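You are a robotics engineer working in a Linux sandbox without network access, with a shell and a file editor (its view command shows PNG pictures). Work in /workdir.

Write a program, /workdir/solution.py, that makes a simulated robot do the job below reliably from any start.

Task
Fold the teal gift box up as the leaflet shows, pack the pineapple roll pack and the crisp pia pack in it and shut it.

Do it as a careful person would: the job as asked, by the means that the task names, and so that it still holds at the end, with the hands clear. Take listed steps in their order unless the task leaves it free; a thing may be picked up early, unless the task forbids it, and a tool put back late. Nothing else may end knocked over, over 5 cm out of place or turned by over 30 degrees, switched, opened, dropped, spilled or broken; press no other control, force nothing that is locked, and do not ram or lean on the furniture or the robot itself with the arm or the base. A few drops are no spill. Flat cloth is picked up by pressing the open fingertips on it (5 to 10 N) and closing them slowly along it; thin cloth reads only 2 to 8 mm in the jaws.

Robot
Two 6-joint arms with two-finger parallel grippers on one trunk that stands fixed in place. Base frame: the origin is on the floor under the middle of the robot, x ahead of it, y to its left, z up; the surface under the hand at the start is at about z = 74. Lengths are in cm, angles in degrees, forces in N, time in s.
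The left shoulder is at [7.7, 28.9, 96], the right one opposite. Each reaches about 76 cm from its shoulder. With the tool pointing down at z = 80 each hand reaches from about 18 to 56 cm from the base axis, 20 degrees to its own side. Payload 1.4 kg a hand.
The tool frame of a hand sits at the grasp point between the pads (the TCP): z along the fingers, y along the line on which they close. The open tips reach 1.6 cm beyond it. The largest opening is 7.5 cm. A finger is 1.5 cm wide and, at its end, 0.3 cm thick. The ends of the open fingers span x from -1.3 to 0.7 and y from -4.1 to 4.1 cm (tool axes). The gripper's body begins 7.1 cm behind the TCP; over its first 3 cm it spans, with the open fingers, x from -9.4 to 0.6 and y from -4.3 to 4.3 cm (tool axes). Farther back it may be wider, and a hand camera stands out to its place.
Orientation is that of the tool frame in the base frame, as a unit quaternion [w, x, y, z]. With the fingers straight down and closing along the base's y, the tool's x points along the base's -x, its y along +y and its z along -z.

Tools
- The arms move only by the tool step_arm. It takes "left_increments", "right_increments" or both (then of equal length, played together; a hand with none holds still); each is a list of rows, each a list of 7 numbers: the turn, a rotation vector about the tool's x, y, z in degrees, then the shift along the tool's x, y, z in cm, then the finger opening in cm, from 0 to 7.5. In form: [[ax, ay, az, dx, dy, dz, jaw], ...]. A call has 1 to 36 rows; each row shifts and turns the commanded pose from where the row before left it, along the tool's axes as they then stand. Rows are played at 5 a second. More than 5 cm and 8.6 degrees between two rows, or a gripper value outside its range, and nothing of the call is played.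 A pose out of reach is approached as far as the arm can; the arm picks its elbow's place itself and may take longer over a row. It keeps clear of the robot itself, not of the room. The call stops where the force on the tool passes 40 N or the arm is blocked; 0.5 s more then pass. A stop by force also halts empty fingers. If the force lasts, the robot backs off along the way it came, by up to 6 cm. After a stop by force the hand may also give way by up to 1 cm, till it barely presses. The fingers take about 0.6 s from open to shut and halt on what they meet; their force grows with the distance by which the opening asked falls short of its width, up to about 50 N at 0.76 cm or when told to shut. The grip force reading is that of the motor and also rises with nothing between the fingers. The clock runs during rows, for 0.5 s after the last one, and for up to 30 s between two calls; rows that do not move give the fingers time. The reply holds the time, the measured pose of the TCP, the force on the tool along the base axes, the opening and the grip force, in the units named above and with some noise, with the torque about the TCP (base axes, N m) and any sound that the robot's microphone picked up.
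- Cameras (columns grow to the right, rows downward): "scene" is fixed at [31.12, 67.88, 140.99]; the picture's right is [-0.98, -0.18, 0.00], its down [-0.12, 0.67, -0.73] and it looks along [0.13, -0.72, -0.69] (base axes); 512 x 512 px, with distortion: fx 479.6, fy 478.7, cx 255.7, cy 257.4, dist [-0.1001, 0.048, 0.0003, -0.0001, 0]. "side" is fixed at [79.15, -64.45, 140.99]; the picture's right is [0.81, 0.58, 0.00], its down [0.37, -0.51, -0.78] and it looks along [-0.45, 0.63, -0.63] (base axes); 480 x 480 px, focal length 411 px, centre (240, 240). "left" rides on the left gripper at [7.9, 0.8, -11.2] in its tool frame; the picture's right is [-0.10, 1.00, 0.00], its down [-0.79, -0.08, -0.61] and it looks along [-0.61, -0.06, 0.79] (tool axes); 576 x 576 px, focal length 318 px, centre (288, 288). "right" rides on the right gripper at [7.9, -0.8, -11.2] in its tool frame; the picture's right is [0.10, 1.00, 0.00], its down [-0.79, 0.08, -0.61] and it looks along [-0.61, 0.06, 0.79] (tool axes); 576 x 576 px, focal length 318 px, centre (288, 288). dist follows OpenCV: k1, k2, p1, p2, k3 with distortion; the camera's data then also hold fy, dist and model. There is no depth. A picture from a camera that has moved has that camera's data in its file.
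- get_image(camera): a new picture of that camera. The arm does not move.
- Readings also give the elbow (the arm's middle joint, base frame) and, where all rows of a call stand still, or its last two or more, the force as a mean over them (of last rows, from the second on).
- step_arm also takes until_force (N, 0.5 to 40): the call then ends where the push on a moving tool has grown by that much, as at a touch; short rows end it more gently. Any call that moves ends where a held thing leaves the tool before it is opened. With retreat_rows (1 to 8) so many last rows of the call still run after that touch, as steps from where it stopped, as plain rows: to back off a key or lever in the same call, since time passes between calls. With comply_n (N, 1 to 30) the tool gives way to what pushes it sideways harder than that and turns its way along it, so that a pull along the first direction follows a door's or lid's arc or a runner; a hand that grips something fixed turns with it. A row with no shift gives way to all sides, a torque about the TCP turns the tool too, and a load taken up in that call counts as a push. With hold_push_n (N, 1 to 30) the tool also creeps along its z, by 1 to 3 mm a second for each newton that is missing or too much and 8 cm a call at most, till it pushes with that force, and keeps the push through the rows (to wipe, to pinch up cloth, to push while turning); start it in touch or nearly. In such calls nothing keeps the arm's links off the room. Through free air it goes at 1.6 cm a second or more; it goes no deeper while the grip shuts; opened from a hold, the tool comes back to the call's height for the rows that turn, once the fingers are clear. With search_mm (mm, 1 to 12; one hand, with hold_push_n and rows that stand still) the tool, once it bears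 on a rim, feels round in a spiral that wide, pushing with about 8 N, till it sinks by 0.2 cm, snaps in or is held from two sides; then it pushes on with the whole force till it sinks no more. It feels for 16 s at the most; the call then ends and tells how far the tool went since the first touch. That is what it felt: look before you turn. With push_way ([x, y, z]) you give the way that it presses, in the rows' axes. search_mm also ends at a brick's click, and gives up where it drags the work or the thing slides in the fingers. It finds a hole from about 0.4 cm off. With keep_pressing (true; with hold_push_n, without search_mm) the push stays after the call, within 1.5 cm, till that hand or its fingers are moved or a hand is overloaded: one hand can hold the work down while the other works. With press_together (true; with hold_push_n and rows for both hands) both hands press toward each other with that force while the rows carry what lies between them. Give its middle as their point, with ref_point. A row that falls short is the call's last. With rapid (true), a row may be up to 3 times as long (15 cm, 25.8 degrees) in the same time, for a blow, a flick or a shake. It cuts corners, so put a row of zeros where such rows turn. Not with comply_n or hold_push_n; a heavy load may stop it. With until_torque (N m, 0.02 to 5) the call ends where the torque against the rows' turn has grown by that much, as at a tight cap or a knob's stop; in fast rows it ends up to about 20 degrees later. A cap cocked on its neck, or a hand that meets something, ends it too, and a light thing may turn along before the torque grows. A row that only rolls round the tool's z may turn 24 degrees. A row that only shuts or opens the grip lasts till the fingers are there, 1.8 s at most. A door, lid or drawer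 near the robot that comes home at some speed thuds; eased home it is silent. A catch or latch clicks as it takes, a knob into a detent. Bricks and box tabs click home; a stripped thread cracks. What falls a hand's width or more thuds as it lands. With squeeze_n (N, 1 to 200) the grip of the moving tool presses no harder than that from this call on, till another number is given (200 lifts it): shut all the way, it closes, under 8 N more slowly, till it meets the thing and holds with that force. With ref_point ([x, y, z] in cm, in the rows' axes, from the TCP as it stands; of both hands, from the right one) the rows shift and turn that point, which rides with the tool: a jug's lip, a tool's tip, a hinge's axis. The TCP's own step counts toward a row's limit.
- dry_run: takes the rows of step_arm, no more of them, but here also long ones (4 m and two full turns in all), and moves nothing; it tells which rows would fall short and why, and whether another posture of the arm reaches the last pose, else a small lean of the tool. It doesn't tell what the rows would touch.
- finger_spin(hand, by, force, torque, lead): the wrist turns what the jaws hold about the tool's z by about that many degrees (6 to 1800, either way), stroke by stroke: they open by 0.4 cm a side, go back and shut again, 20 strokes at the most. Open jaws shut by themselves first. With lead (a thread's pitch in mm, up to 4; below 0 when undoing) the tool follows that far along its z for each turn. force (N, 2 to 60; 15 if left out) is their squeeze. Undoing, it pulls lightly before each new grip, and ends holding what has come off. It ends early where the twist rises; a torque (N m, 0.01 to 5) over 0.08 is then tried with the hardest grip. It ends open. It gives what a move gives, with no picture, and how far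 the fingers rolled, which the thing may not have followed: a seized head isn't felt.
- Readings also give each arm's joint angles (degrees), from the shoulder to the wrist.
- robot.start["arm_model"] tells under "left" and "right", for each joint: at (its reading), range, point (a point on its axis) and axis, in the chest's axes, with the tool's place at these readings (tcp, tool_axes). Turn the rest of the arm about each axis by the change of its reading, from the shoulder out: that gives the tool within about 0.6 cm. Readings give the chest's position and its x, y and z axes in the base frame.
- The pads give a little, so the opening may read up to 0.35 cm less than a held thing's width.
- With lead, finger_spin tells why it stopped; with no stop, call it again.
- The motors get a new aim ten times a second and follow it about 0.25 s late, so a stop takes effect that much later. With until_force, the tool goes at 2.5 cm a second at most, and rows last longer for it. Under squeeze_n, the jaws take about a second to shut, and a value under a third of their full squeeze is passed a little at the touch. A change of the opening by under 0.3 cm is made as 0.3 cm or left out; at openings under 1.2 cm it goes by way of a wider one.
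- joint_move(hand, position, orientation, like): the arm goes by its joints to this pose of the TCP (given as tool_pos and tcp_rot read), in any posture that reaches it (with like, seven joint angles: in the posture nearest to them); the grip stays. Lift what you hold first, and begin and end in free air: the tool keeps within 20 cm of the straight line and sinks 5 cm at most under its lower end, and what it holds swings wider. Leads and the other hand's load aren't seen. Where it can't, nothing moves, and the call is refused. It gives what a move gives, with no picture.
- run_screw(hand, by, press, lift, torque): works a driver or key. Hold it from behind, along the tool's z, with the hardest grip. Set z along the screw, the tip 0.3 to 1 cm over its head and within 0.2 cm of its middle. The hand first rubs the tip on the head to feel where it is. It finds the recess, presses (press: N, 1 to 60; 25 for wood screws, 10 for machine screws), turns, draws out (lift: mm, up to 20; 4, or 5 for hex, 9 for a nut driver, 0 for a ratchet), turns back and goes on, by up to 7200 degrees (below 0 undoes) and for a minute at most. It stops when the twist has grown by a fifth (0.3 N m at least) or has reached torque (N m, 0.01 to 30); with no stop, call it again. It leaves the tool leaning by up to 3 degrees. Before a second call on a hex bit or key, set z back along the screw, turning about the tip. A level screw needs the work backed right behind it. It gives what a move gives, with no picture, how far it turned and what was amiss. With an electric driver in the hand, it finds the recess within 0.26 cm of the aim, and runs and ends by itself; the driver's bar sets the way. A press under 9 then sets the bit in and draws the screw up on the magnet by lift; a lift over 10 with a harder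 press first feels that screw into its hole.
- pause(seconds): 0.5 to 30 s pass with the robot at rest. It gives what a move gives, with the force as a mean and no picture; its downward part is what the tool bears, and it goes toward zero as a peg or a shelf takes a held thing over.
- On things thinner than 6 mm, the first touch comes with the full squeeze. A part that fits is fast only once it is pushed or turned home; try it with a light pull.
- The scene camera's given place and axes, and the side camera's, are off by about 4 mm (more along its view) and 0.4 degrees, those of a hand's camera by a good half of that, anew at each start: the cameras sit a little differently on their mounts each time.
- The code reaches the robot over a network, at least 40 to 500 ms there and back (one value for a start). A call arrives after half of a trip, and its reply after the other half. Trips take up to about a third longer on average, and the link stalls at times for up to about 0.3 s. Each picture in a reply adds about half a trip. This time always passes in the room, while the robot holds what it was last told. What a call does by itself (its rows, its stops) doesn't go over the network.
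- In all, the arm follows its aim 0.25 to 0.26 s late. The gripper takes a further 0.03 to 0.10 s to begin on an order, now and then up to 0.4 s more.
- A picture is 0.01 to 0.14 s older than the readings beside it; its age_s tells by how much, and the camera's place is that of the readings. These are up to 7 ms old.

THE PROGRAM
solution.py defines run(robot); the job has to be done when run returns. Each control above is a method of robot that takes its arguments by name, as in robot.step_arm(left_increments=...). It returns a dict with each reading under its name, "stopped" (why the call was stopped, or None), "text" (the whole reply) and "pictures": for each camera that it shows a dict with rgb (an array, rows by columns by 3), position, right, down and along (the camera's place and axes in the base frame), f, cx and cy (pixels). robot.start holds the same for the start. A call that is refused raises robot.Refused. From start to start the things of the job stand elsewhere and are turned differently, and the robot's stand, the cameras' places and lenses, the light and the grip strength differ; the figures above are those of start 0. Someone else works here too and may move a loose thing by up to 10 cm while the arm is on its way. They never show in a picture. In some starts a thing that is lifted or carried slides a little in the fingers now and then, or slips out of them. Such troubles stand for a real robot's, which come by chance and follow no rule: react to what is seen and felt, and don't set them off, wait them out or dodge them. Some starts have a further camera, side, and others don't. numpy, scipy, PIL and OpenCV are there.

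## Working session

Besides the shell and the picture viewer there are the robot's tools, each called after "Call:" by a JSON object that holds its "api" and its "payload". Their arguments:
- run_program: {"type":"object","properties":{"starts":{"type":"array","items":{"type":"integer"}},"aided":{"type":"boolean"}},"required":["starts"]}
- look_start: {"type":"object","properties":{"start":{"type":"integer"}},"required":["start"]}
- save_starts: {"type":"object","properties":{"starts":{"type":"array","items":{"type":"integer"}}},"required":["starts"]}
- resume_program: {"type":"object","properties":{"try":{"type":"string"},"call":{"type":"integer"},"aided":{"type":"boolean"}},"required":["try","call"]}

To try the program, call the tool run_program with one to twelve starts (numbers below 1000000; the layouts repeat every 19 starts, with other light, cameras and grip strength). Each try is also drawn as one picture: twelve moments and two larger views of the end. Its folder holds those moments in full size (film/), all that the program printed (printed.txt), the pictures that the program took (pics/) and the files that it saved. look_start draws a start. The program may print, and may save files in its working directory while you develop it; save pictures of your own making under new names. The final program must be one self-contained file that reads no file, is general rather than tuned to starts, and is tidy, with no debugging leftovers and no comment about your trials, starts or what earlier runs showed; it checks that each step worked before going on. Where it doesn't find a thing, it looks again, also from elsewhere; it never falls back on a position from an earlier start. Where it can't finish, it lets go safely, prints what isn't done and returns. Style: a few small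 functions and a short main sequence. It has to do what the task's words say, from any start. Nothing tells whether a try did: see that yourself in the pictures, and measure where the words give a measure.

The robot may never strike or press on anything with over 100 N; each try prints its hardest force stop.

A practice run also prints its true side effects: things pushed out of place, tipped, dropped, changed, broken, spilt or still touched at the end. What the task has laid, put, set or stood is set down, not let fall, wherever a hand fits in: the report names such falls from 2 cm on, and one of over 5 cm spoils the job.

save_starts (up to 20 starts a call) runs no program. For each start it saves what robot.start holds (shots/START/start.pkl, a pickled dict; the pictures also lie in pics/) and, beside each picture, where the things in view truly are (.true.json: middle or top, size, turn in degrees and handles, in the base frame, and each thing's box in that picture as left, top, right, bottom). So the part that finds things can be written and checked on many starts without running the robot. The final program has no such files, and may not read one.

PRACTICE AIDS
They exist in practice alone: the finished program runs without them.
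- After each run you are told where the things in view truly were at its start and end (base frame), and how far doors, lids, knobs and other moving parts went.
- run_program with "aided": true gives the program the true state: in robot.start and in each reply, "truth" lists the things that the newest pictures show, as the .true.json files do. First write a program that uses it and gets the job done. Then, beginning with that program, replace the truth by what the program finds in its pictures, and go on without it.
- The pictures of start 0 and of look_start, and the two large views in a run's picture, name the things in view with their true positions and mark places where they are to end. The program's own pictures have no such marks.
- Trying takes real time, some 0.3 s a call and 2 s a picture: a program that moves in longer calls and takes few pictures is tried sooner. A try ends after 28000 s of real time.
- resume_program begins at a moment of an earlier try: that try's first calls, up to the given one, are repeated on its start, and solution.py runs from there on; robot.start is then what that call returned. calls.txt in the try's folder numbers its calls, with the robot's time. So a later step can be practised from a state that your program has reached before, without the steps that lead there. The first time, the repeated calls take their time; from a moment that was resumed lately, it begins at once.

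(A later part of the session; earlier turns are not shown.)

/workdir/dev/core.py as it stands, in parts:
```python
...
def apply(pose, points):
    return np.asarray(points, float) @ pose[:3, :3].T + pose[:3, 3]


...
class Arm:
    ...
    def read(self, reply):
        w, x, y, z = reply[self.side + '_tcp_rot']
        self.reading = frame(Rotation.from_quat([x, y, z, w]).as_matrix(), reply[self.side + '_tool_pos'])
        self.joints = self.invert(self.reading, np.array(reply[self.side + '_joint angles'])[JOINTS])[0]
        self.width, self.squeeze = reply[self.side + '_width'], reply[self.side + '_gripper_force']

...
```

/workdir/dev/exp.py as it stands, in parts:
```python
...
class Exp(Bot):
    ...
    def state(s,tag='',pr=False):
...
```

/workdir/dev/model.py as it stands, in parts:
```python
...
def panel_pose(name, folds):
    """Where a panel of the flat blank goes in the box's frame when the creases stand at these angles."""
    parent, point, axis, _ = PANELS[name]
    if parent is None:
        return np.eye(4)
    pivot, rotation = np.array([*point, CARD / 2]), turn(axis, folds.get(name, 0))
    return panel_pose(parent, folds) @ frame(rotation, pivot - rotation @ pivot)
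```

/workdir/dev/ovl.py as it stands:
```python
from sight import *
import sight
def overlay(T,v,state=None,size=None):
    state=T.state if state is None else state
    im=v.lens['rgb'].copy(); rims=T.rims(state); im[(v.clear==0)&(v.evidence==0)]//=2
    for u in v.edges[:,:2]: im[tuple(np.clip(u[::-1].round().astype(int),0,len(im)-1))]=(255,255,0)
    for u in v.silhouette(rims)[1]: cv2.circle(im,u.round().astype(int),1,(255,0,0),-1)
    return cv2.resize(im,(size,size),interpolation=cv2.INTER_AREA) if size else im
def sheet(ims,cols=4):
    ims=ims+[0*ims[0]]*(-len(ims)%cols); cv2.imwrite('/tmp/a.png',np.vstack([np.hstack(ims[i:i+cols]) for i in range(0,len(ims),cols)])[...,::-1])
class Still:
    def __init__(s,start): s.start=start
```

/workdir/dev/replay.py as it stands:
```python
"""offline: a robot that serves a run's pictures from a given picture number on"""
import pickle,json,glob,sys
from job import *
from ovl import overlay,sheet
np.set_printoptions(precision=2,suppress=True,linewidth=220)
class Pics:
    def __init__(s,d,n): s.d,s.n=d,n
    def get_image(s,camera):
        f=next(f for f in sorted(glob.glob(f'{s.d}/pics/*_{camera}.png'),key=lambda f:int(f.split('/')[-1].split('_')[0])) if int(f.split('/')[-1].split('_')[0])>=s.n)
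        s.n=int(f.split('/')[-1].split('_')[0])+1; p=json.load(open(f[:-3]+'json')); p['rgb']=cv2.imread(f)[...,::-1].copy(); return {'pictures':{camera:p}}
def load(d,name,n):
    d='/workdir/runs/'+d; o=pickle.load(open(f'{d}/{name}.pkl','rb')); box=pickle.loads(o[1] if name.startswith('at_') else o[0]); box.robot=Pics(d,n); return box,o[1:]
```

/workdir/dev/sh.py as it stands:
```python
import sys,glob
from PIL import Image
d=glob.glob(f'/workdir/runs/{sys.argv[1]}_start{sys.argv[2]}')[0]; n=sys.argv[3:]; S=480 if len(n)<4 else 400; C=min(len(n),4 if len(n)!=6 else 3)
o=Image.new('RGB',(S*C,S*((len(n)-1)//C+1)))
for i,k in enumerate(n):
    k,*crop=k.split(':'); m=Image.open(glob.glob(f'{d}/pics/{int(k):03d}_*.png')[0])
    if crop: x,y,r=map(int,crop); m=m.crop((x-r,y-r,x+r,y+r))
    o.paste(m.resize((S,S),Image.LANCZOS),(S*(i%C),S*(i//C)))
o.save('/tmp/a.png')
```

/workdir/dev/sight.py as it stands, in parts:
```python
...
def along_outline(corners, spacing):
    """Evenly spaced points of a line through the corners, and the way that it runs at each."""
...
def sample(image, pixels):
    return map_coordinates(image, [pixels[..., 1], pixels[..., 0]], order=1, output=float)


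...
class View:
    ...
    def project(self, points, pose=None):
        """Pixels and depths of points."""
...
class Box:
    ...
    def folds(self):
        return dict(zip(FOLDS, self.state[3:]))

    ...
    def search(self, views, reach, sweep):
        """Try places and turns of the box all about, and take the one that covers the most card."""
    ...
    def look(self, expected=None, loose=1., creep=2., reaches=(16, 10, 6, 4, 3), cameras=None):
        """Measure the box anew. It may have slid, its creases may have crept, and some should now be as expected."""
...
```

Call:
{"api": "run_program", "payload": {"starts": [7,12,15,0,2], "aided": true}}

```text
start 7: the program ran to its end; ended at 1020 s after 672 calls; force stops 0; side effects: none; picture: runs/105_start7/film.png
truly, at the start (base frame, cm): teal gift box middle [48.2, 6.4, 74.1], turned -158.0 degrees; pineapple roll pack middle [41.9, 35.2, 74.9], turned -12.0 degrees; teal gift box inside top [48.4, 6.0, 74.3], turned -158.0 degrees; crisp pia pack middle [41.4, -30.2, 74.9], turned 67.0 degrees; teal gift box right front ear middle [35.1, 10.5, 74.1], turned to -0.0 degrees (shut 90.0, open 0.0); teal gift box front wall middle [44.8, 14.7, 74.1], turned to 0.0 degrees (shut 90.0, open 0.0); teal gift box right inner wall middle [31.5, -0.5, 74.1], turned to 0.0 degrees (shut 90.0, open 0.0); teal gift box right wall top middle [34.5, 0.8, 74.1], turned to 0.0 degrees (shut 90.0, open 0.0); teal gift box right outer wall middle [37.7, 2.1, 74.1], turned to -0.0 degrees (shut 90.0, open 0.0); teal gift box right back ear middle [41.8, -5.8, 74.1], turned to 0.0 degrees (shut 90.0, open 0.0); teal gift box left front ear middle [54.7, 18.6, 74.1], turned to -0.0 degrees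 (shut 90.0, open 0.0); teal gift box right lid wing middle [46.2, -13.7, 74.1], turned to 0.0 degrees (shut 90.0, open 0.0); teal gift box left outer wall middle [58.8, 10.7, 74.1], turned to -0.0 degrees (shut 90.0, open 0.0); teal gift box back wall middle [51.6, -1.9, 74.1], turned to -0.0 degrees (shut 90.0, open 0.0); teal gift box left wall top middle [61.9, 12.0, 74.1], turned to 0.0 degrees (shut 90.0, open 0.0); teal gift box lid middle [55.0, -10.0, 74.1], turned to -0.0 degrees (shut 90.0, open 0.0)
truly, at the end (base frame, cm): teal gift box left wall top middle [44.3, 9.7, 80.3], turned to 89.0 degrees (shut 90.0, open 0.0); teal gift box left outer wall middle [44.3, 10.1, 77.2], turned to 89.5 degrees (shut 90.0, open 0.0); teal gift box left lid wing middle [44.3, 8.7, 77.8], turned to 94.1 degrees (shut 90.0, open 0.0); teal gift box left inner wall middle [44.3, 9.3, 77.3], turned to 90.3 degrees (shut 90.0, open 0.0); teal gift box right wall top middle [44.5, -6.3, 80.3], turned to 86.5 degrees (shut 90.0, open 0.0); teal gift box right outer wall middle [44.5, -6.6, 77.2], turned to 89.6 degrees (shut 90.0, open 0.0); teal gift box right inner wall middle [44.5, -5.9, 77.3], turned to 92.8 degrees (shut 90.0, open 0.0); teal gift box lid middle [44.4, 1.7, 80.0], turned to 91.1 degrees (shut 90.0, open 0.0); teal gift box front wall middle [38.4, 1.6, 77.2], turned to 89.2 degrees (shut 90.0, open 0.0); teal gift box back wall middle [50.2, 1.8, 77.2], turned to 91.2 degrees (shut 90.0, open 0.0)
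truly, parts that move: teal gift box right front ear turns from 90 (shut) to 0 (open) degrees: -0 at the start, -27.2 to 153.7 on the way, 89.5 at the end; teal gift box front wall turns from 90 (shut) to 0 (open) degrees: 0 at the start, -0.1 to 147.4 on the way, 89.2 at the end; teal gift box right inner wall turns from 90 (shut) to 0 (open) degrees: 0 at the start, 0 to 106.2 on the way, 92.8 at the end; teal gift box right wall top turns from 90 (shut) to 0 (open) degrees: 0 at the start, 0 to 99.1 on the way, 86.5 at the end; teal gift box right outer wall turns from 90 (shut) to 0 (open) degrees: -0 at the start, -2 to 90.4 on the way, 89.6 at the end; teal gift box right back ear turns from 90 (shut) to 0 (open) degrees: 0 at the start, -25.3 to 160 on the way, 89.5 at the end; teal gift box left front ear turns from 90 (shut) to 0 (open) degrees: -0 at the start, -26.2 to 154.4 on the way, 89.5 at the end; teal gift box right lid wing turns from 90 (shut) to 0 (open) degrees: 0 at the start, -3.3 to 172 on the way, 93.7 at the end

start 12: the program ran to its end; ended at 764 s after 535 calls; force stops 0; side effects: none; picture: runs/105_start12/film.png
truly, at the start (base frame, cm): teal gift box middle [32.6, -0.6, 74.1], turned -144.0 degrees; pineapple roll pack middle [53.4, 28.9, 74.9], turned -47.0 degrees; teal gift box inside top [32.8, -1.0, 74.3], turned -144.0 degrees; crisp pia pack middle [29.5, -30.9, 74.9], turned -66.0 degrees; teal gift box left front ear middle [36.0, 12.7, 74.1], turned to -0.0 degrees (shut 90.0, open 0.0); teal gift box front wall middle [27.4, 6.6, 74.1], turned to 0.0 degrees (shut 90.0, open 0.0); teal gift box left outer wall middle [41.8, 6.0, 74.1], turned to -0.0 degrees (shut 90.0, open 0.0);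 teal gift box left wall top middle [44.6, 8.0, 74.1], turned to 0.0 degrees (shut 90.0, open 0.0); teal gift box left inner wall middle [47.3, 9.9, 74.1], turned to 0.0 degrees (shut 90.0, open 0.0); teal gift box right outer wall middle [23.3, -7.3, 74.1], turned to -0.0 degrees (shut 90.0, open 0.0); teal gift box right wall top middle [20.5, -9.3, 74.1], turned to -0.0 degrees (shut 90.0, open 0.0); teal gift box right front ear middle [18.8, 0.3, 74.1], turned to -0.0 degrees (shut 90.0, open 0.0); teal gift box right back ear middle [29.1, -14.0, 74.1], turned to 0.0 degrees (shut 90.0, open 0.0); teal gift box right inner wall middle [17.8, -11.2, 74.1], turned to -0.0 degrees (shut 90.0, open 0.0); teal gift box left back ear middle [46.3, -1.6, 74.1], turned to 0.0 degrees (shut 90.0, open 0.0); teal gift box back wall middle [37.8, -7.9, 74.1], turned to -0.0 degrees (shut 90.0, open 0.0)
truly, at the end (base frame, cm): teal gift box middle [39.3, -1.0, 74.1], turned -87.0 degrees; pineapple roll pack middle [37.8, 39.8, 74.9], turned 0.0 degrees; teal gift box inside top [39.7, -0.9, 74.3], turned -87.0 degrees; crisp pia pack middle [37.5, -39.8, 74.9], turned 0.0 degrees; teal gift box left lid wing middle [45.3, 8.8, 86.1], turned to 12.6 degrees (shut 90.0, open 0.0); teal gift box right lid wing middle [46.8, -10.0, 86.0], turned to 0.5 degrees (shut 90.0, open 0.0); teal gift box left inner wall middle [38.5, 14.7, 77.5], turned to 44.9 degrees (shut 90.0, open 0.0); teal gift box right inner wall middle [40.3, -18.9, 75.2], turned to 17.5 degrees (shut 90.0, open 0.0); teal gift box left wall top middle [38.5, 13.8, 74.3], turned to 32.7 degrees (shut 90.0, open 0.0); teal gift box right front ear middle [36.4, -9.4, 77.1], turned to 84.4 degrees (shut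 90.0, open 0.0); teal gift box right wall top middle [40.1, -15.7, 74.2], turned to 0.9 degrees (shut 90.0, open 0.0); teal gift box left front ear middle [35.5, 7.1, 77.1], turned to 83.7 degrees (shut 90.0, open 0.0); teal gift box left back ear middle [44.0, 9.8, 77.1], turned to 20.6 degrees (shut 90.0, open 0.0); teal gift box right outer wall middle [39.9, -12.3, 74.2], turned to 0.5 degrees (shut 90.0, open 0.0); teal gift box tuck flap middle [47.1, -0.5, 94.3], turned to -1.1 degrees (shut 90.0, open 0.0); teal gift box right back ear middle [43.3, -8.8, 77.3], turned to 88.5 degrees (shut 90.0, open 0.0)
truly, parts that move: teal gift box left front ear turns from 90 (shut) to 0 (open) degrees: -0 at the start, -26.7 to 156.5 on the way, 83.7 at the end; teal gift box front wall turns from 90 (shut) to 0 (open) degrees: 0 at the start, 0 to 147.5 on the way, 88.4 at the end; teal gift box left outer wall turns from 90 (shut) to 0 (open) degrees: -0 at the start, -0.1 to 4.9 on the way, -0 at the end; teal gift box left wall top turns from 90 (shut) to 0 (open) degrees: 0 at the start, -0.3 to 59.1 on the way, 32.7 at the end; teal gift box left inner wall turns from 90 (shut) to 0 (open) degrees: 0 at the start, 0 to 80 on the way, 44.9 at the end; teal gift box right outer wall turns from 90 (shut) to 0 (open) degrees: -0 at the start, -0.4 to 3.7 on the way, 0.5 at the end; teal gift box right wall top turns from 90 (shut) to 0 (open) degrees: -0 at the start, -0.1 to 1.8 on the way, 0.9 at the end; teal gift box right front ear turns from 90 (shut) to 0 (open) degrees: -0 at the start, -27.1 to 155.1 on the way, 84.4 at the end
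STOP in fold_sides could not latch the left side

start 15: the program ran to its end; ended at 868 s after 563 calls; force stops 0; side effects: none; picture: runs/105_start15/film.png
truly, at the start (base frame, cm): teal gift box middle [29.5, -0.8, 74.1], turned -122.0 degrees; pineapple roll pack middle [26.5, 34.2, 74.9], turned 0.0 degrees; teal gift box inside top [29.8, -1.0, 74.3], turned -122.0 degrees; crisp pia pack middle [37.0, -29.8, 74.9], turned -163.0 degrees; teal gift box right back ear middle [31.4, -14.5, 74.1], turned to 0.0 degrees (shut 90.0, open 0.0); teal gift box back wall middle [37.1, -5.5, 74.1], turned to -0.0 degrees (shut 90.0, open 0.0); teal gift box right outer wall middle [23.5, -10.5, 74.1], turned to -0.0 degrees (shut 90.0, open 0.0); teal gift box right wall top middle [21.7, -13.4, 74.1], turned to 0.0 degrees (shut 90.0, open 0.0); teal gift box right lid wing middle [39.7, -18.2, 74.1], turned to 0.0 degrees (shut 90.0, open 0.0); teal gift box right inner wall middle [19.9, -16.2, 74.1], turned to 0.0 degrees (shut 90.0, open 0.0); teal gift box lid middle [44.6, -10.2, 74.1], turned to -0.0 degrees (shut 90.0, open 0.0); teal gift box right front ear middle [16.4, -5.2, 74.1], turned to -0.0 degrees (shut 90.0, open 0.0); teal gift box left front ear middle [27.6, 12.9, 74.1], turned to -0.0 degrees (shut 90.0, open 0.0); teal gift box front wall middle [21.9, 3.9, 74.1], turned to 0.0 degrees (shut 90.0, open 0.0); teal gift box left back ear middle [42.6, 3.6, 74.1], turned to 0.0 degrees (shut 90.0, open 0.0); teal gift box left outer wall middle [35.5, 8.9, 74.1], turned to -0.0 degrees (shut 90.0, open 0.0)
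truly, at the end (base frame, cm): teal gift box middle [42.2, 3.7, 74.1], turned -91.0 degrees; pineapple roll pack middle [38.5, 40.0, 74.9], turned 0.0 degrees; teal gift box inside top [42.6, 3.6, 74.3], turned -91.0 degrees; crisp pia pack middle [37.9, -39.4, 74.9], turned 179.0 degrees; teal gift box left lid wing middle [47.8, 12.9, 86.1], turned to 12.5 degrees (shut 90.0, open 0.0); teal gift box left wall top middle [42.3, 11.7, 80.3], turned to 85.3 degrees (shut 90.0, open 0.0); teal gift box right inner wall middle [41.8, -11.9, 77.6], turned to 31.0 degrees (shut 90.0, open 0.0); teal gift box tuck flap middle [48.1, 3.5, 94.4], turned to -0.9 degrees (shut 90.0, open 0.0); teal gift box right lid wing middle [47.9, -5.9, 86.1], turned to -0.5 degrees (shut 90.0, open 0.0); teal gift box left outer wall middle [42.3, 12.0, 77.2], turned to 89.6 degrees (shut 90.0, open 0.0); teal gift box left inner wall middle [42.3, 11.3, 77.3], turned to 94.0 degrees (shut 90.0, open 0.0); teal gift box right wall top middle [41.8, -11.0, 74.4], turned to 45.7 degrees (shut 90.0, open 0.0); teal gift box lid middle [48.1, 3.5, 86.0], turned to 0.9 degrees (shut 90.0, open 0.0); teal gift box right front ear middle [38.8, -4.4, 77.0], turned to 86.2 degrees (shut 90.0, open 0.0); teal gift box right outer wall middle [41.9, -7.7, 74.2], turned to 0.3 degrees (shut 90.0, open 0.0); teal gift box front wall middle [36.3, 3.8, 77.2], turned to 91.2 degrees (shut 90.0, open 0.0)
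truly, parts that move: teal gift box right back ear turns from 90 (shut) to 0 (open) degrees: 0 at the start, -23.2 to 28.7 on the way, 22.3 at the end; teal gift box back wall turns from 90 (shut) to 0 (open) degrees: -0 at the start, -0 to 146.7 on the way, 89.4 at the end; teal gift box right outer wall turns from 90 (shut) to 0 (open) degrees: -0 at the start, -0.1 to 3.3 on the way, 0.3 at the end; teal gift box right wall top turns from 90 (shut) to 0 (open) degrees: 0 at the start, 0 to 81.8 on the way, 45.7 at the end; teal gift box right lid wing turns from 90 (shut) to 0 (open) degrees: 0 at the start, -5 to 8.9 on the way, -0.5 at the end; teal gift box right inner wall turns from 90 (shut) to 0 (open) degrees: 0 at the start, 0 to 58.7 on the way, 31 at the end; teal gift box lid turns from 90 (shut) to 0 (open) degrees: -0 at the start, -1.5 to 10.9 on the way, 0.9 at the end; teal gift box right front ear turns from 90 (shut) to 0 (open) degrees: -0 at the start, -26.2 to 154.9 on the way, 86.2 at the end
STOP in fold_sides could not latch the right side

start 0: the program ran to its end; ended at 875 s after 641 calls; force stops 0; side effects: none; picture: runs/105_start0/film.png
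truly, at the start (base frame, cm): teal gift box middle [40.6, -2.6, 74.1], turned -77.0 degrees; pineapple roll pack middle [43.1, 26.3, 74.9], turned -55.0 degrees; teal gift box inside top [41.0, -2.5, 74.3], turned -77.0 degrees; crisp pia pack middle [38.5, -33.0, 74.9], turned 35.0 degrees; teal gift box right front ear middle [34.4, -14.9, 74.1], turned to -0.0 degrees (shut 90.0, open 0.0); teal gift box left front ear middle [29.7, 5.8, 74.1], turned to -0.0 degrees (shut 90.0, open 0.0); teal gift box left wall top middle [37.3, 11.8, 74.1], turned to 0.0 degrees (shut 90.0, open 0.0); teal gift box right outer wall middle [43.1, -13.7, 74.1], turned to -0.0 degrees (shut 90.0, open 0.0); teal gift box left outer wall middle [38.1, 8.5, 74.1], turned to -0.0 degrees (shut 90.0, open 0.0); teal gift box left inner wall middle [36.6, 15.0, 74.1], turned to 0.0 degrees (shut 90.0, open 0.0); teal gift box right wall top middle [43.9, -17.0, 74.1], turned to 0.0 degrees (shut 90.0, open 0.0); teal gift box right inner wall middle [44.6, -20.3, 74.1], turned to 0.0 degrees (shut 90.0, open 0.0); teal gift box front wall middle [31.9, -4.6, 74.1], turned to 0.0 degrees (shut 90.0, open 0.0); teal gift box right back ear middle [51.6, -11.0, 74.1], turned to 0.0 degrees (shut 90.0, open 0.0); teal gift box left back ear middle [46.9, 9.7, 74.1], turned to 0.0 degrees (shut 90.0, open 0.0); teal gift box back wall middle [49.4, -0.6, 74.1], turned to -0.0 degrees (shut 90.0, open 0.0)
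truly, at the end (base frame, cm): teal gift box left wall top middle [47.6, 10.0, 80.3], turned to 82.5 degrees (shut 90.0, open 0.0); teal gift box right wall top middle [45.1, -5.9, 80.3], turned to 82.9 degrees (shut 90.0, open 0.0); teal gift box left outer wall middle [47.7, 10.3, 77.2], turned to 89.6 degrees (shut 90.0, open 0.0); teal gift box left lid wing middle [47.5, 9.1, 77.8], turned to 92.2 degrees (shut 90.0, open 0.0); teal gift box left inner wall middle [47.6, 9.6, 77.3], turned to 96.7 degrees (shut 90.0, open 0.0); teal gift box right outer wall middle [45.1, -6.2, 77.2], turned to 89.6 degrees (shut 90.0, open 0.0); teal gift box right inner wall middle [45.2, -5.5, 77.3], turned to 96.3 degrees (shut 90.0, open 0.0); teal gift box front wall middle [40.5, 3.0, 77.2], turned to 89.2 degrees (shut 90.0, open 0.0); teal gift box lid middle [46.4, 2.0, 80.0], turned to 91.1 degrees (shut 90.0, open 0.0); teal gift box back wall middle [52.1, 1.1, 77.2], turned to 91.2 degrees (shut 90.0, open 0.0)
truly, parts that move: teal gift box right front ear turns from 90 (shut) to 0 (open) degrees: -0 at the start, -27.2 to 156 on the way, 89.5 at the end; teal gift box left front ear turns from 90 (shut) to 0 (open) degrees: -0 at the start, -26.7 to 154.4 on the way, 89.5 at the end; teal gift box left wall top turns from 90 (shut) to 0 (open) degrees: 0 at the start, 0 to 98.9 on the way, 82.5 at the end; teal gift box right outer wall turns from 90 (shut) to 0 (open) degrees: -0 at the start, -0.1 to 90.4 on the way, 89.6 at the end; teal gift box left outer wall turns from 90 (shut) to 0 (open) degrees: -0 at the start, -0.1 to 90.4 on the way, 89.6 at the end; teal gift box left inner wall turns from 90 (shut) to 0 (open) degrees: 0 at the start, 0 to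 110.5 on the way, 96.7 at the end; teal gift box right wall top turns from 90 (shut) to 0 (open) degrees: 0 at the start, 0 to 98.9 on the way, 82.9 at the end; teal gift box right inner wall turns from 90 (shut) to 0 (open) degrees: 0 at the start, 0 to 106.4 on the way, 96.3 at the end

start 2: the program ran to its end; ended at 943 s after 709 calls; force stops 0; side effects: none; picture: runs/105_start2/film.png
truly, at the start (base frame, cm): teal gift box middle [33.9, 9.9, 74.1], turned -100.0 degrees; pineapple roll pack middle [54.3, 34.4, 74.9], turned 66.0 degrees; teal gift box inside top [34.3, 9.9, 74.3], turned -100.0 degrees; crisp pia pack middle [30.1, -18.4, 74.9], turned -28.0 degrees; teal gift box right wall top middle [31.3, -4.6, 74.1], turned to 0.0 degrees (shut 90.0, open 0.0); teal gift box right inner wall middle [30.7, -7.9, 74.1], turned to 0.0 degrees (shut 90.0, open 0.0); teal gift box right outer wall middle [31.9, -1.3, 74.1], turned to -0.0 degrees (shut 90.0, open 0.0); teal gift box right front ear middle [23.3, 1.0, 74.1], turned to -0.0 degrees (shut 90.0, open 0.0); teal gift box right back ear middle [40.7, -2.1, 74.1], turned to 0.0 degrees (shut 90.0, open 0.0); teal gift box front wall middle [25.1, 11.5, 74.1], turned to 0.0 degrees (shut 90.0, open 0.0); teal gift box back wall middle [42.7, 8.3, 74.1], turned to -0.0 degrees (shut 90.0, open 0.0); teal gift box right lid wing middle [49.8, -2.5, 74.1], turned to 0.0 degrees (shut 90.0, open 0.0); teal gift box left front ear middle [27.1, 21.9, 74.1], turned to -0.0 degrees (shut 90.0, open 0.0); teal gift box lid middle [51.4, 6.8, 74.1], turned to -0.0 degrees (shut 90.0, open 0.0); teal gift box left outer wall middle [35.9, 21.1, 74.1], turned to -0.0 degrees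 (shut 90.0, open 0.0); teal gift box left inner wall middle [37.1, 27.8, 74.1], turned to 0.0 degrees (shut 90.0, open 0.0)
truly, at the end (base frame, cm): teal gift box middle [49.1, 0.9, 74.1], turned -98.0 degrees; pineapple roll pack middle [49.7, 1.1, 75.2], turned -7.0 degrees; teal gift box inside top [49.5, 0.8, 74.3], turned -98.0 degrees; crisp pia pack middle [49.7, 0.9, 77.0], turned -7.0 degrees; teal gift box tuck flap middle [43.7, 1.6, 87.1], turned to 57.1 degrees (shut 90.0, open 0.0); teal gift box left lid wing middle [50.0, 8.1, 82.4], turned to 88.1 degrees (shut 90.0, open 0.0); teal gift box right lid wing middle [48.1, -6.0, 82.4], turned to 96.7 degrees (shut 90.0, open 0.0); teal gift box left wall top middle [50.2, 8.8, 80.3], turned to 86.2 degrees (shut 90.0, open 0.0); teal gift box right wall top middle [48.0, -7.0, 80.3], turned to 83.7 degrees (shut 90.0, open 0.0); teal gift box left outer wall middle [50.2, 9.2, 77.2], turned to 89.6 degrees (shut 90.0, open 0.0); teal gift box left inner wall middle [50.1, 8.5, 77.3], turned to 93.2 degrees (shut 90.0, open 0.0); teal gift box right outer wall middle [48.0, -7.4, 77.2], turned to 89.6 degrees (shut 90.0, open 0.0); teal gift box right inner wall middle [48.0, -6.7, 77.3], turned to 95.6 degrees (shut 90.0, open 0.0); teal gift box lid middle [50.5, 0.7, 84.1], turned to 47.3 degrees (shut 90.0, open 0.0); teal gift box front wall middle [43.3, 1.7, 77.2], turned to 90.6 degrees (shut 90.0, open 0.0); teal gift box back wall middle [54.9, 0.1, 77.2], turned to 91.2 degrees (shut 90.0, open 0.0)
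truly, parts that move: teal gift box right wall top turns from 90 (shut) to 0 (open) degrees: 0 at the start, 0 to 99.4 on the way, 83.7 at the end; teal gift box right inner wall turns from 90 (shut) to 0 (open) degrees: 0 at the start, 0 to 108 on the way, 95.6 at the end; teal gift box right outer wall turns from 90 (shut) to 0 (open) degrees: -0 at the start, -0.1 to 90.4 on the way, 89.6 at the end; teal gift box right front ear turns from 90 (shut) to 0 (open) degrees: -0 at the start, -26.7 to 157.7 on the way, 89.5 at the end; teal gift box right back ear turns from 90 (shut) to 0 (open) degrees: 0 at the start, -23.9 to 161 on the way, 89.5 at the end; teal gift box front wall turns from 90 (shut) to 0 (open) degrees: 0 at the start, 0 to 147.2 on the way, 90.6 at the end; teal gift box back wall turns from 90 (shut) to 0 (open) degrees: -0 at the start, -0 to 146.9 on the way, 91.2 at the end; teal gift box right lid wing turns from 90 (shut) to 0 (open) degrees: 0 at the start, -5.8 to 172 on the way, 96.7 at the end
STOP in close_box could not shut the lid
```

```bash
cd /workdir; for s in 12 15; do echo "-- $s"; sed -n '/== fold_ears/,/== fold_sides/p' runs/105_start$s/log.txt | grep -E '^[#!=]' | sed -E 's/\[ +/[/g; s/ +/ /g; s/^(#[0-9]+) [a-z_<>]*>/\1 /; s/ LI=.*//' | cut -c1-170; done; for s in 7 0 2; do echo "-- $s";  sed -n '/== fold_ears/,/== fold_sides/p' runs/105_start$s/log.txt | grep -E '^[#!]' | sed -n '1p;$p' | sed -E 's/\[ +/[/g; s/ +/ /g; s/^(#[0-9]+) [a-z_<>]*>/\1 /; s/ LI=.*//' | cut -c1-170; done; grep -h '^!' runs/105_*/log.txt | grep -v "held thing" | cut -c1-200
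```

```text
-- 12
== fold_ears after call 302 t=419.8
#307 lean_lid:365 [41.1 0.8 2.6] d[0.4 0.2 -1.4] q0.81 F=70. B=80. LFe=-3/-13 RFe=-8 LBe=-11. RBe=-11.
#319 sweep_ear:399 [41. 0.7 2.9] d[0.3 0.1 -1.1] q0.89 F=70 B=81. RFe=-9. LBe=-12. RBe=81?/89
#332 sweep_ear:399 [40.6 0.6 3.5] d[-0.1 -0.1 -0.5] q0.86 F=78. B=81. RFe=80?/85 LBe=-13. RBe=81/89
#341 sweep:425 [40.7 0.6 3.8] d[-0.1 0. -0.2] q0.87 F=78 B=79 LFe=-3/-13 RFe=80/85 LBe=-14. RBe=81
#349 lean_lid:365 [40.6 0.7 3.7] d[-0. 0.1 0.7] q0.89 F=78. B=80. RFe=80/85 LBe=-13. RBe=82/89
#361 sweep_ear:399 [40.6 0.7 3.8] d[0.1 0.1 -0.2] q0.89 F=78 B=80. LFe=-3/-13 RFe=80/85 LBe=81?/19 RBe=82/89
#373 sweep_ear:399 [40.6 0.7 4. ] d[0.1 0.1 0. ] q0.89 F=78 B=79. LFe=81?/84 RFe=80/85 LBe=81/19 RBe=82/89
#382 sweep:425 [40.5 0.7 3.6] d[-0.1 -0. 0.6] q0.86 F=79 B=78 LFe=81/84 RFe=80/85 LBe=81/19 RBe=82
== fold_sides after call 385 t=535.5
-- 15
== fold_ears after call 288 t=432.2
#295 lean_lid:365 [40.8 1.3 3.1] d[-0.4 -0.1 0.1] q0.80 F=70. B=79. LFe=-8. RFe=-9 LBe=-13. RBe=-11.
#307 sweep_ear:399 [41. 1.3 3.3] d[-0.2 -0.1 0.3] q0.83 F=70 B=80. LFe=-10 RFe=-10. LBe=-13. RBe=80?/21
#320 sweep_ear:399 [40.9 1.2 3.1] d[-0.3 -0.2 0.1] q0.84 F=77. B=80. LFe=-10 RFe=78?/86 LBe=-13. RBe=80/21
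#329 sweep:425 [40.8 1.2 3.2] d[-0.4 -0.2 0.2] q0.78 F=78 B=79 LFe=-10. RFe=78/86 LBe=-13. RBe=80
#339 lean_lid:365 [40.9 1.2 3.7] d[-0.2 -0.1 0.7] q0.70 F=77. B=79. LFe=-11 RFe=78/86 LBe=-13. RBe=80/21
#351 sweep_ear:399 [40.8 1.2 3.9] d[-0.3 -0.1 -0.1] q0.80 F=78 B=79. LFe=-11. RFe=78/86 LBe=81?/84 RBe=80/21
#363 sweep_ear:399 [40.7 1.1 4.2] d[-0.3 -0.1 0.2] q0.75 F=77 B=79. LFe=81?/84 RFe=78/86 LBe=81/84 RBe=80/21
#372 sweep:425 [40.7 1.1 3.9] d[-0.3 -0.1 -0.1] q0.78 F=77 B=77 LFe=81/84 RFe=78/86 LBe=81/84 RBe=80
== fold_sides after call 375 t=562.0
-- 7
#317 lean_lid:365 [41. 0.9 4.1] d[-0. 0.2 0.1] q0.84 F=72. B=79. LFe=-12. RFe=-9 LBe=-13. RBe=-10.
#394 sweep:425 [40.8 0.9 4.3] d[-0. 0.1 0.3] q0.88 F=76 B=81 LFe=78/82 RFe=77/84 LBe=85/88 RBe=84
-- 0
#278 lean_lid:365 [40.5 0.8 4.4] d[0.3 0.2 0.4] q0.81 F=72. B=79. LFe=-2/-13 RFe=-9 LBe=-12. RBe=-9.
#365 sweep:425 [42.1 0.1 -0.4] d[0.3 0.2 -0.4] q0.80 F=78 B=80 LFe=80/84 RFe=80/84 LBe=85. RBe=84.
-- 2
#341 lean_lid:365 [40.9 0.9 4.9] d[-0.3 0.3 -0.1] q0.72 F=71. B=78. LFe=-12. RFe=-9 LBe=-13. RBe=-10.
#417 sweep:425 [41. 1.2 4.6] d[-0.3 0.3 -0.4] q0.77 F=79 B=78 LFe=78/84 RFe=82. LBe=84. RBe=84
```

```bash
cd /workdir && dev/ll 105 12 353 360 | cut -c1-130; dev/ll 105 15 299 306 | cut -c1-130; python3 dev/sh.py 105 12 382:235:290:80 383 384 385:250:250:90
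```

```text
353 sweep_ear:391 L at [8.8 13.3 2.5] err [0 0.2 -0.1] w 0.00/40 F [1 1 2] gap 1.0
354 sweep_ear:393 L at [1.7 7.7 2.7] err [-0.2 -0.6 0] w 0.00/40 F [3 -1 -3] gap 0.9
355 sweep_ear:394 L at [1.8 8.2 2.7] err [-0.1 0 0] w 0.00/40 F [2 -2 -3] gap 1.0
356 sweep_ear:395 L at [4.5 4.3 3.2] err [1.1 -0.6 1] w 0.00/40 F [-3 2 2] gap 0.6
357 sweep_ear:396 L at [3.8 4.8 2.6] err [0.5 -0.2 0.4] w 0.00/39 F [0 0 1] gap 1.5
358 sweep_ear:396 L at [3.5 4.9 2.3] err [0.1 -0.1 0.1] w 0.00/40 F [2 0 -2] gap 0.7
360 sweep_ear:398 L at [1.6 12.1 8.8] err [0.1 0.1 -0.2] w 0.00/39 F [0 0 -2] gap 1.4
299 sweep_ear:391 R at [8.7 -13 2.6] err [-0.1 0.1 0] w 0.00/41 F [1 0 2] gap 1.1
300 sweep_ear:393 R at [1.5 -7.8 2.6] err [-0.5 0.4 -0.1] w 0.00/42 F [3 1 -2] gap 1.1
301 sweep_ear:394 R at [2 -8.1 2.8] err [0.1 0.1 0.1] w 0.00/42 F [2 0 -2] gap 1.0
302 sweep_ear:395 R at [4.5 -4.4 3.8] err [1 0.7 1.6] w 0.00/42 F [-2 -2 2] gap 0.8
303 sweep_ear:396 R at [3.9 -5.2 2.3] err [0.5 -0.2 0.1] w 0.00/42 F [0 1 1] gap 1.6
304 sweep_ear:396 R at [3.2 -4.9 2] err [-0.2 0 -0.2] w 0.00/42 F [-1 -1 -2] gap 1.4
306 sweep_ear:398 R at [1.3 -12.1 8.7] err [-0.2 -0.1 -0.3] w 0.00/42 F [-2 0 -2] gap 1.6
  File "/workdir/dev/sh.py", line 6, in <module>
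    k,*crop=k.split(':'); m=Image.open(glob.glob(f'{d}/pics/{int(k):03d}_*.png')[0])
                                       ~~~~~~~~~~~~~~~~~~~~~~~~~~~~~~~~~~~~~~~~~^^^
IndexError: list index out of range
```

View /tmp/a.png

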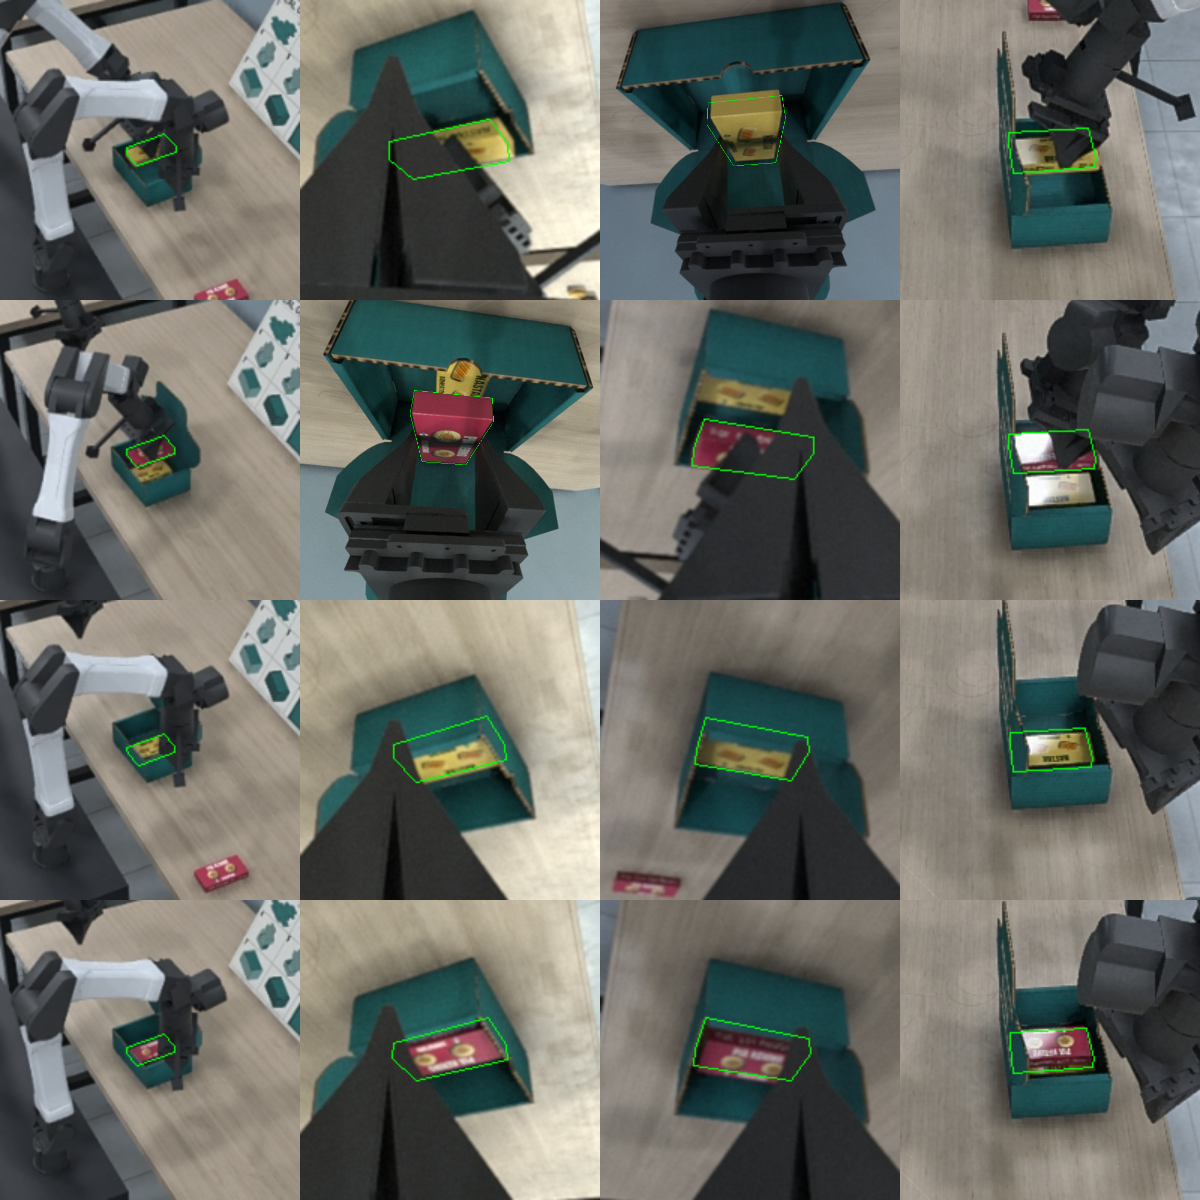

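```bash
cd /workdir && cat >> dev/replay.py <<'E'
def picno(d,call):
    d='/workdir/runs/'+d; G=[int(l.split()[0]) for l in open(d+'/calls.txt') if 'get_image' in l]; P=sorted(int(f.split('/')[-1].split('_')[0]) for f in glob.glob(d+'/pics/*.png'))
    return P[G.index(call)-len(G)]
def at(d,call):
    box,(a,k)=load(d,f'pre{call}',picno(d,call)); return box,a,k
def crop(box,v,size=320,r=17,state=None):
    im=overlay(box,v,state); m,z=v.project(apply(box.pose,(0,0,6))); r=int(min(r*v.lens['f']/z,len(im)//2)); m=np.clip(m,r,len(im)-r).astype(int)
    return cv2.resize(im[m[1]-r:m[1]+r,m[0]-r:m[0]+r],(size,size),interpolation=cv2.INTER_AREA)
E
cat > dev/see.py <<'E'
"""dev/py dev/see.py RUN:START:CALL ... : redo these looks and draw them"""
from replay import *
ims=[]
for x in sys.argv[1:]:
    r,s,c=x.split(':'); box,a,k=at(f'{r}_start{s}',int(c)); box.look(*a,**k); print(x,box.state[:3],{n:round(v) for n,v in box.folds.items() if abs(v)>5 and n not in box.fixed})
    ims+=[crop(box,v) for v in box.views]+[np.zeros((320,320,3),np.uint8)]*(4-len(box.views))
sheet(ims)
E
dev/py dev/see.py 105:12:361 105:12:382 105:15:329
```

```text
105:12:361 [40.61  0.73  3.82] {'front': 78, 'back': 80, 'left back ear': 81, 'left wing': 13, 'left inner': 17, 'right front ear': 80, 'right back ear': 82, 'right inner': 16}
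105:12:382 [40.52  0.69  3.55] {'front': 79, 'back': 78, 'left front ear': 81, 'left back ear': 81, 'left wing': 13, 'left inner': 16, 'right front ear': 80, 'right back ear': 82, 'right inner': 17}
105:15:329 [40.85  1.22  3.25] {'front': 78, 'back': 79, 'left front ear': -10, 'left back ear': -13, 'left wing': 13, 'left inner': 12, 'right front ear': 78, 'right back ear': 80, 'right inner': 13}
```

View /tmp/a.png

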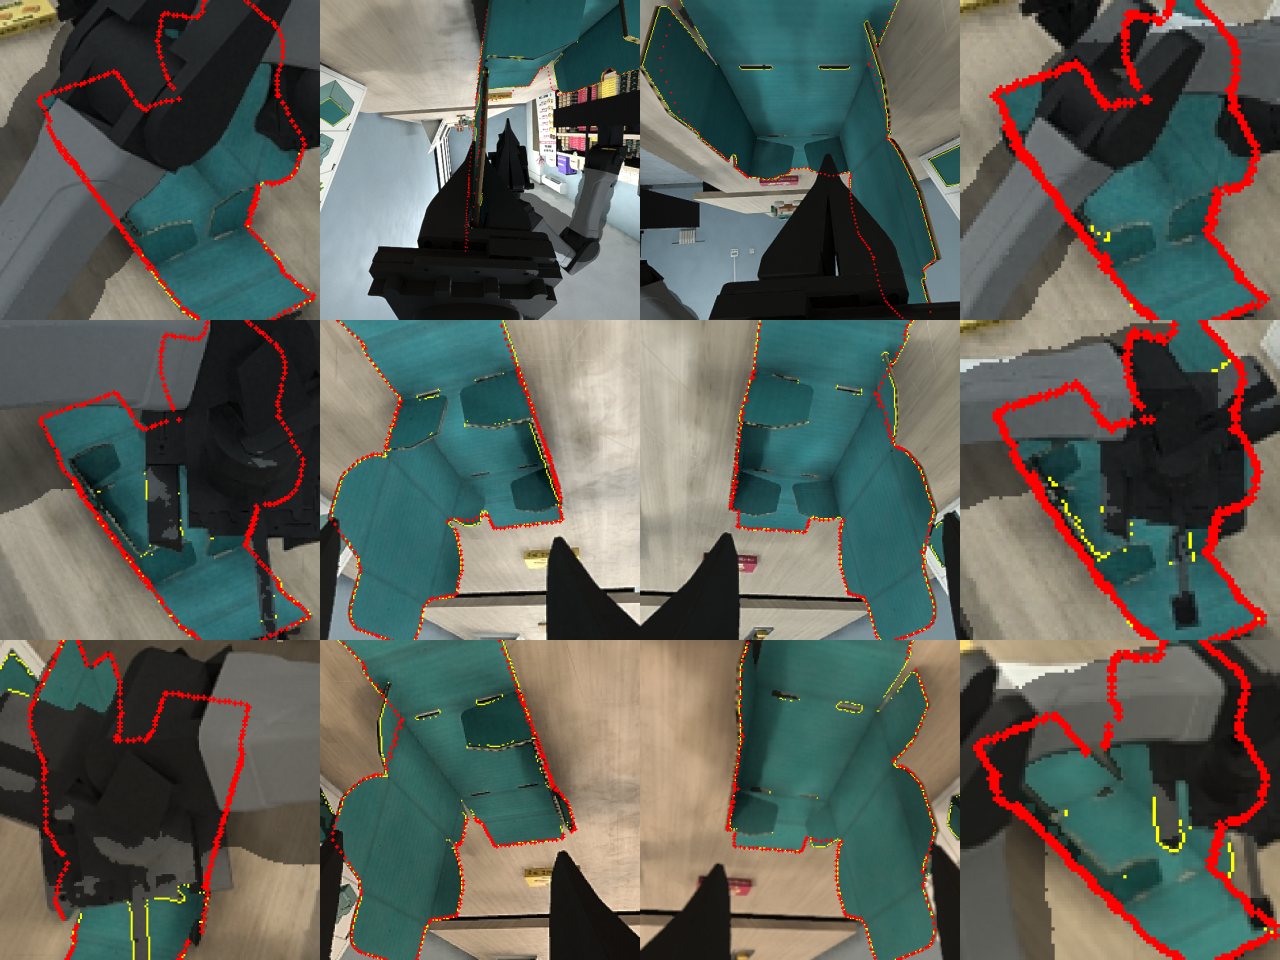

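```bash
cd /workdir && cat > /tmp/t.py <<'E'
from replay import *
import re
def rim_score(box,name,angle):
    pose=box.pose@panel_pose(name,{**box.folds,name:angle})
    points,ways=along_outline(np.array([(x,y,CARD/2) for x,y in PANELS[name][3]]),.4)
    across=apply(pose,points[:,None]+np.cross(ways,EZ)[:,None]*np.array([.8,.3,.15,0,-.15,-.3])[:,None])
    s=[]
    for v in box.views:
        px,z=v.project(across); tint=sample(v.tint,px)
        s.append((np.clip(tint[:,1:].max(1)-tint[:,0]-.06,0,.2)*(sample(v.evidence,px[:,0])>.5)*(z[:,0]>4)).mean()*5)
    return s
A=np.arange(-25,121,4)
for r,s in [('105',x) for x in ('12','15','7','0','2')]:
  L=open(f'runs/{r}_start{s}/log.txt').read().split('== fold_ears')[1].split('== fold_sides')[0]
  for l in L.split('\n'):
    if l.startswith('#') and ('sweep:' in l):
        c=int(l.split()[0][1:]); box,a,k=at(f'{r}_start{s}',c); box.look(*a,**k)
        for v in box.views: v.tint=v.red/v.green
        o=[]
        for n,sh in [(f'{a} {b} ear',a[0].upper()+b[0].upper()+'e') for a in('left','right') for b in('front','back')]:
            S=np.array([rim_score(box,n,x) for x in A]).sum(1); b=S.argmax(); m=re.search(sh+r'=(\S+)',l)
            o.append(f"{sh} {A[b]} {S[b]:.2f}/{S[abs(A-A[b])>25].max():.2f} [{m and m[1].split('/')[-1]}]")
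        print(s,c,' | '.join(o),flush=True)
E
dev/py /tmp/t.py
```

```text
12 341 LFe -13 2.83/0.39 [-13] | LBe -13 1.80/0.31 [-14.] | RFe 83 1.85/0.63 [85] | RBe 87 1.57/0.68 [81]
12 382 LFe 87 1.57/0.55 [84] | LBe 19 1.16/0.43 [19] | RFe 83 1.80/0.68 [85] | RBe 87 1.66/0.59 [82]
15 329 LFe -9 0.92/0.33 [-10.] | LBe -13 1.83/0.48 [-13.] | RFe 83 1.38/0.59 [86] | RBe 23 1.35/0.50 [80]
15 372 LFe 87 1.39/0.46 [84] | LBe 87 1.85/0.60 [84] | RFe 87 1.42/0.54 [86] | RBe 23 1.32/0.58 [80]
7 350 LFe -13 2.15/0.39 [-13.] | LBe -13 2.06/0.40 [-14.] | RFe 87 1.37/0.61 [84] | RBe 91 1.31/0.47 [84]
7 394 LFe 83 1.86/0.51 [82] | LBe 91 2.47/0.67 [88] | RFe 87 1.37/0.63 [84] | RBe 91 1.29/0.48 [84]
0 311 LFe -13 2.47/0.43 [-13] | LBe -13 2.61/0.45 [-12.] | RFe 83 1.63/0.46 [84] | RBe 87 1.69/0.57 [84]
0 365 LFe 83 1.92/0.80 [84] | LBe 87 1.99/0.67 [85.] | RFe 83 1.58/0.50 [84] | RBe 87 1.76/0.58 [84.]
2 376 LFe -13 2.56/0.35 [-12.] | LBe -13 2.06/0.35 [-13.] | RFe 83 1.27/0.70 [82.] | RBe 87 1.41/0.68 [83]
2 417 LFe 83 1.53/0.50 [84] | LBe 87 1.90/0.55 [84.] | RFe 83 1.24/0.66 [82.] | RBe 87 1.44/0.72 [84]
```

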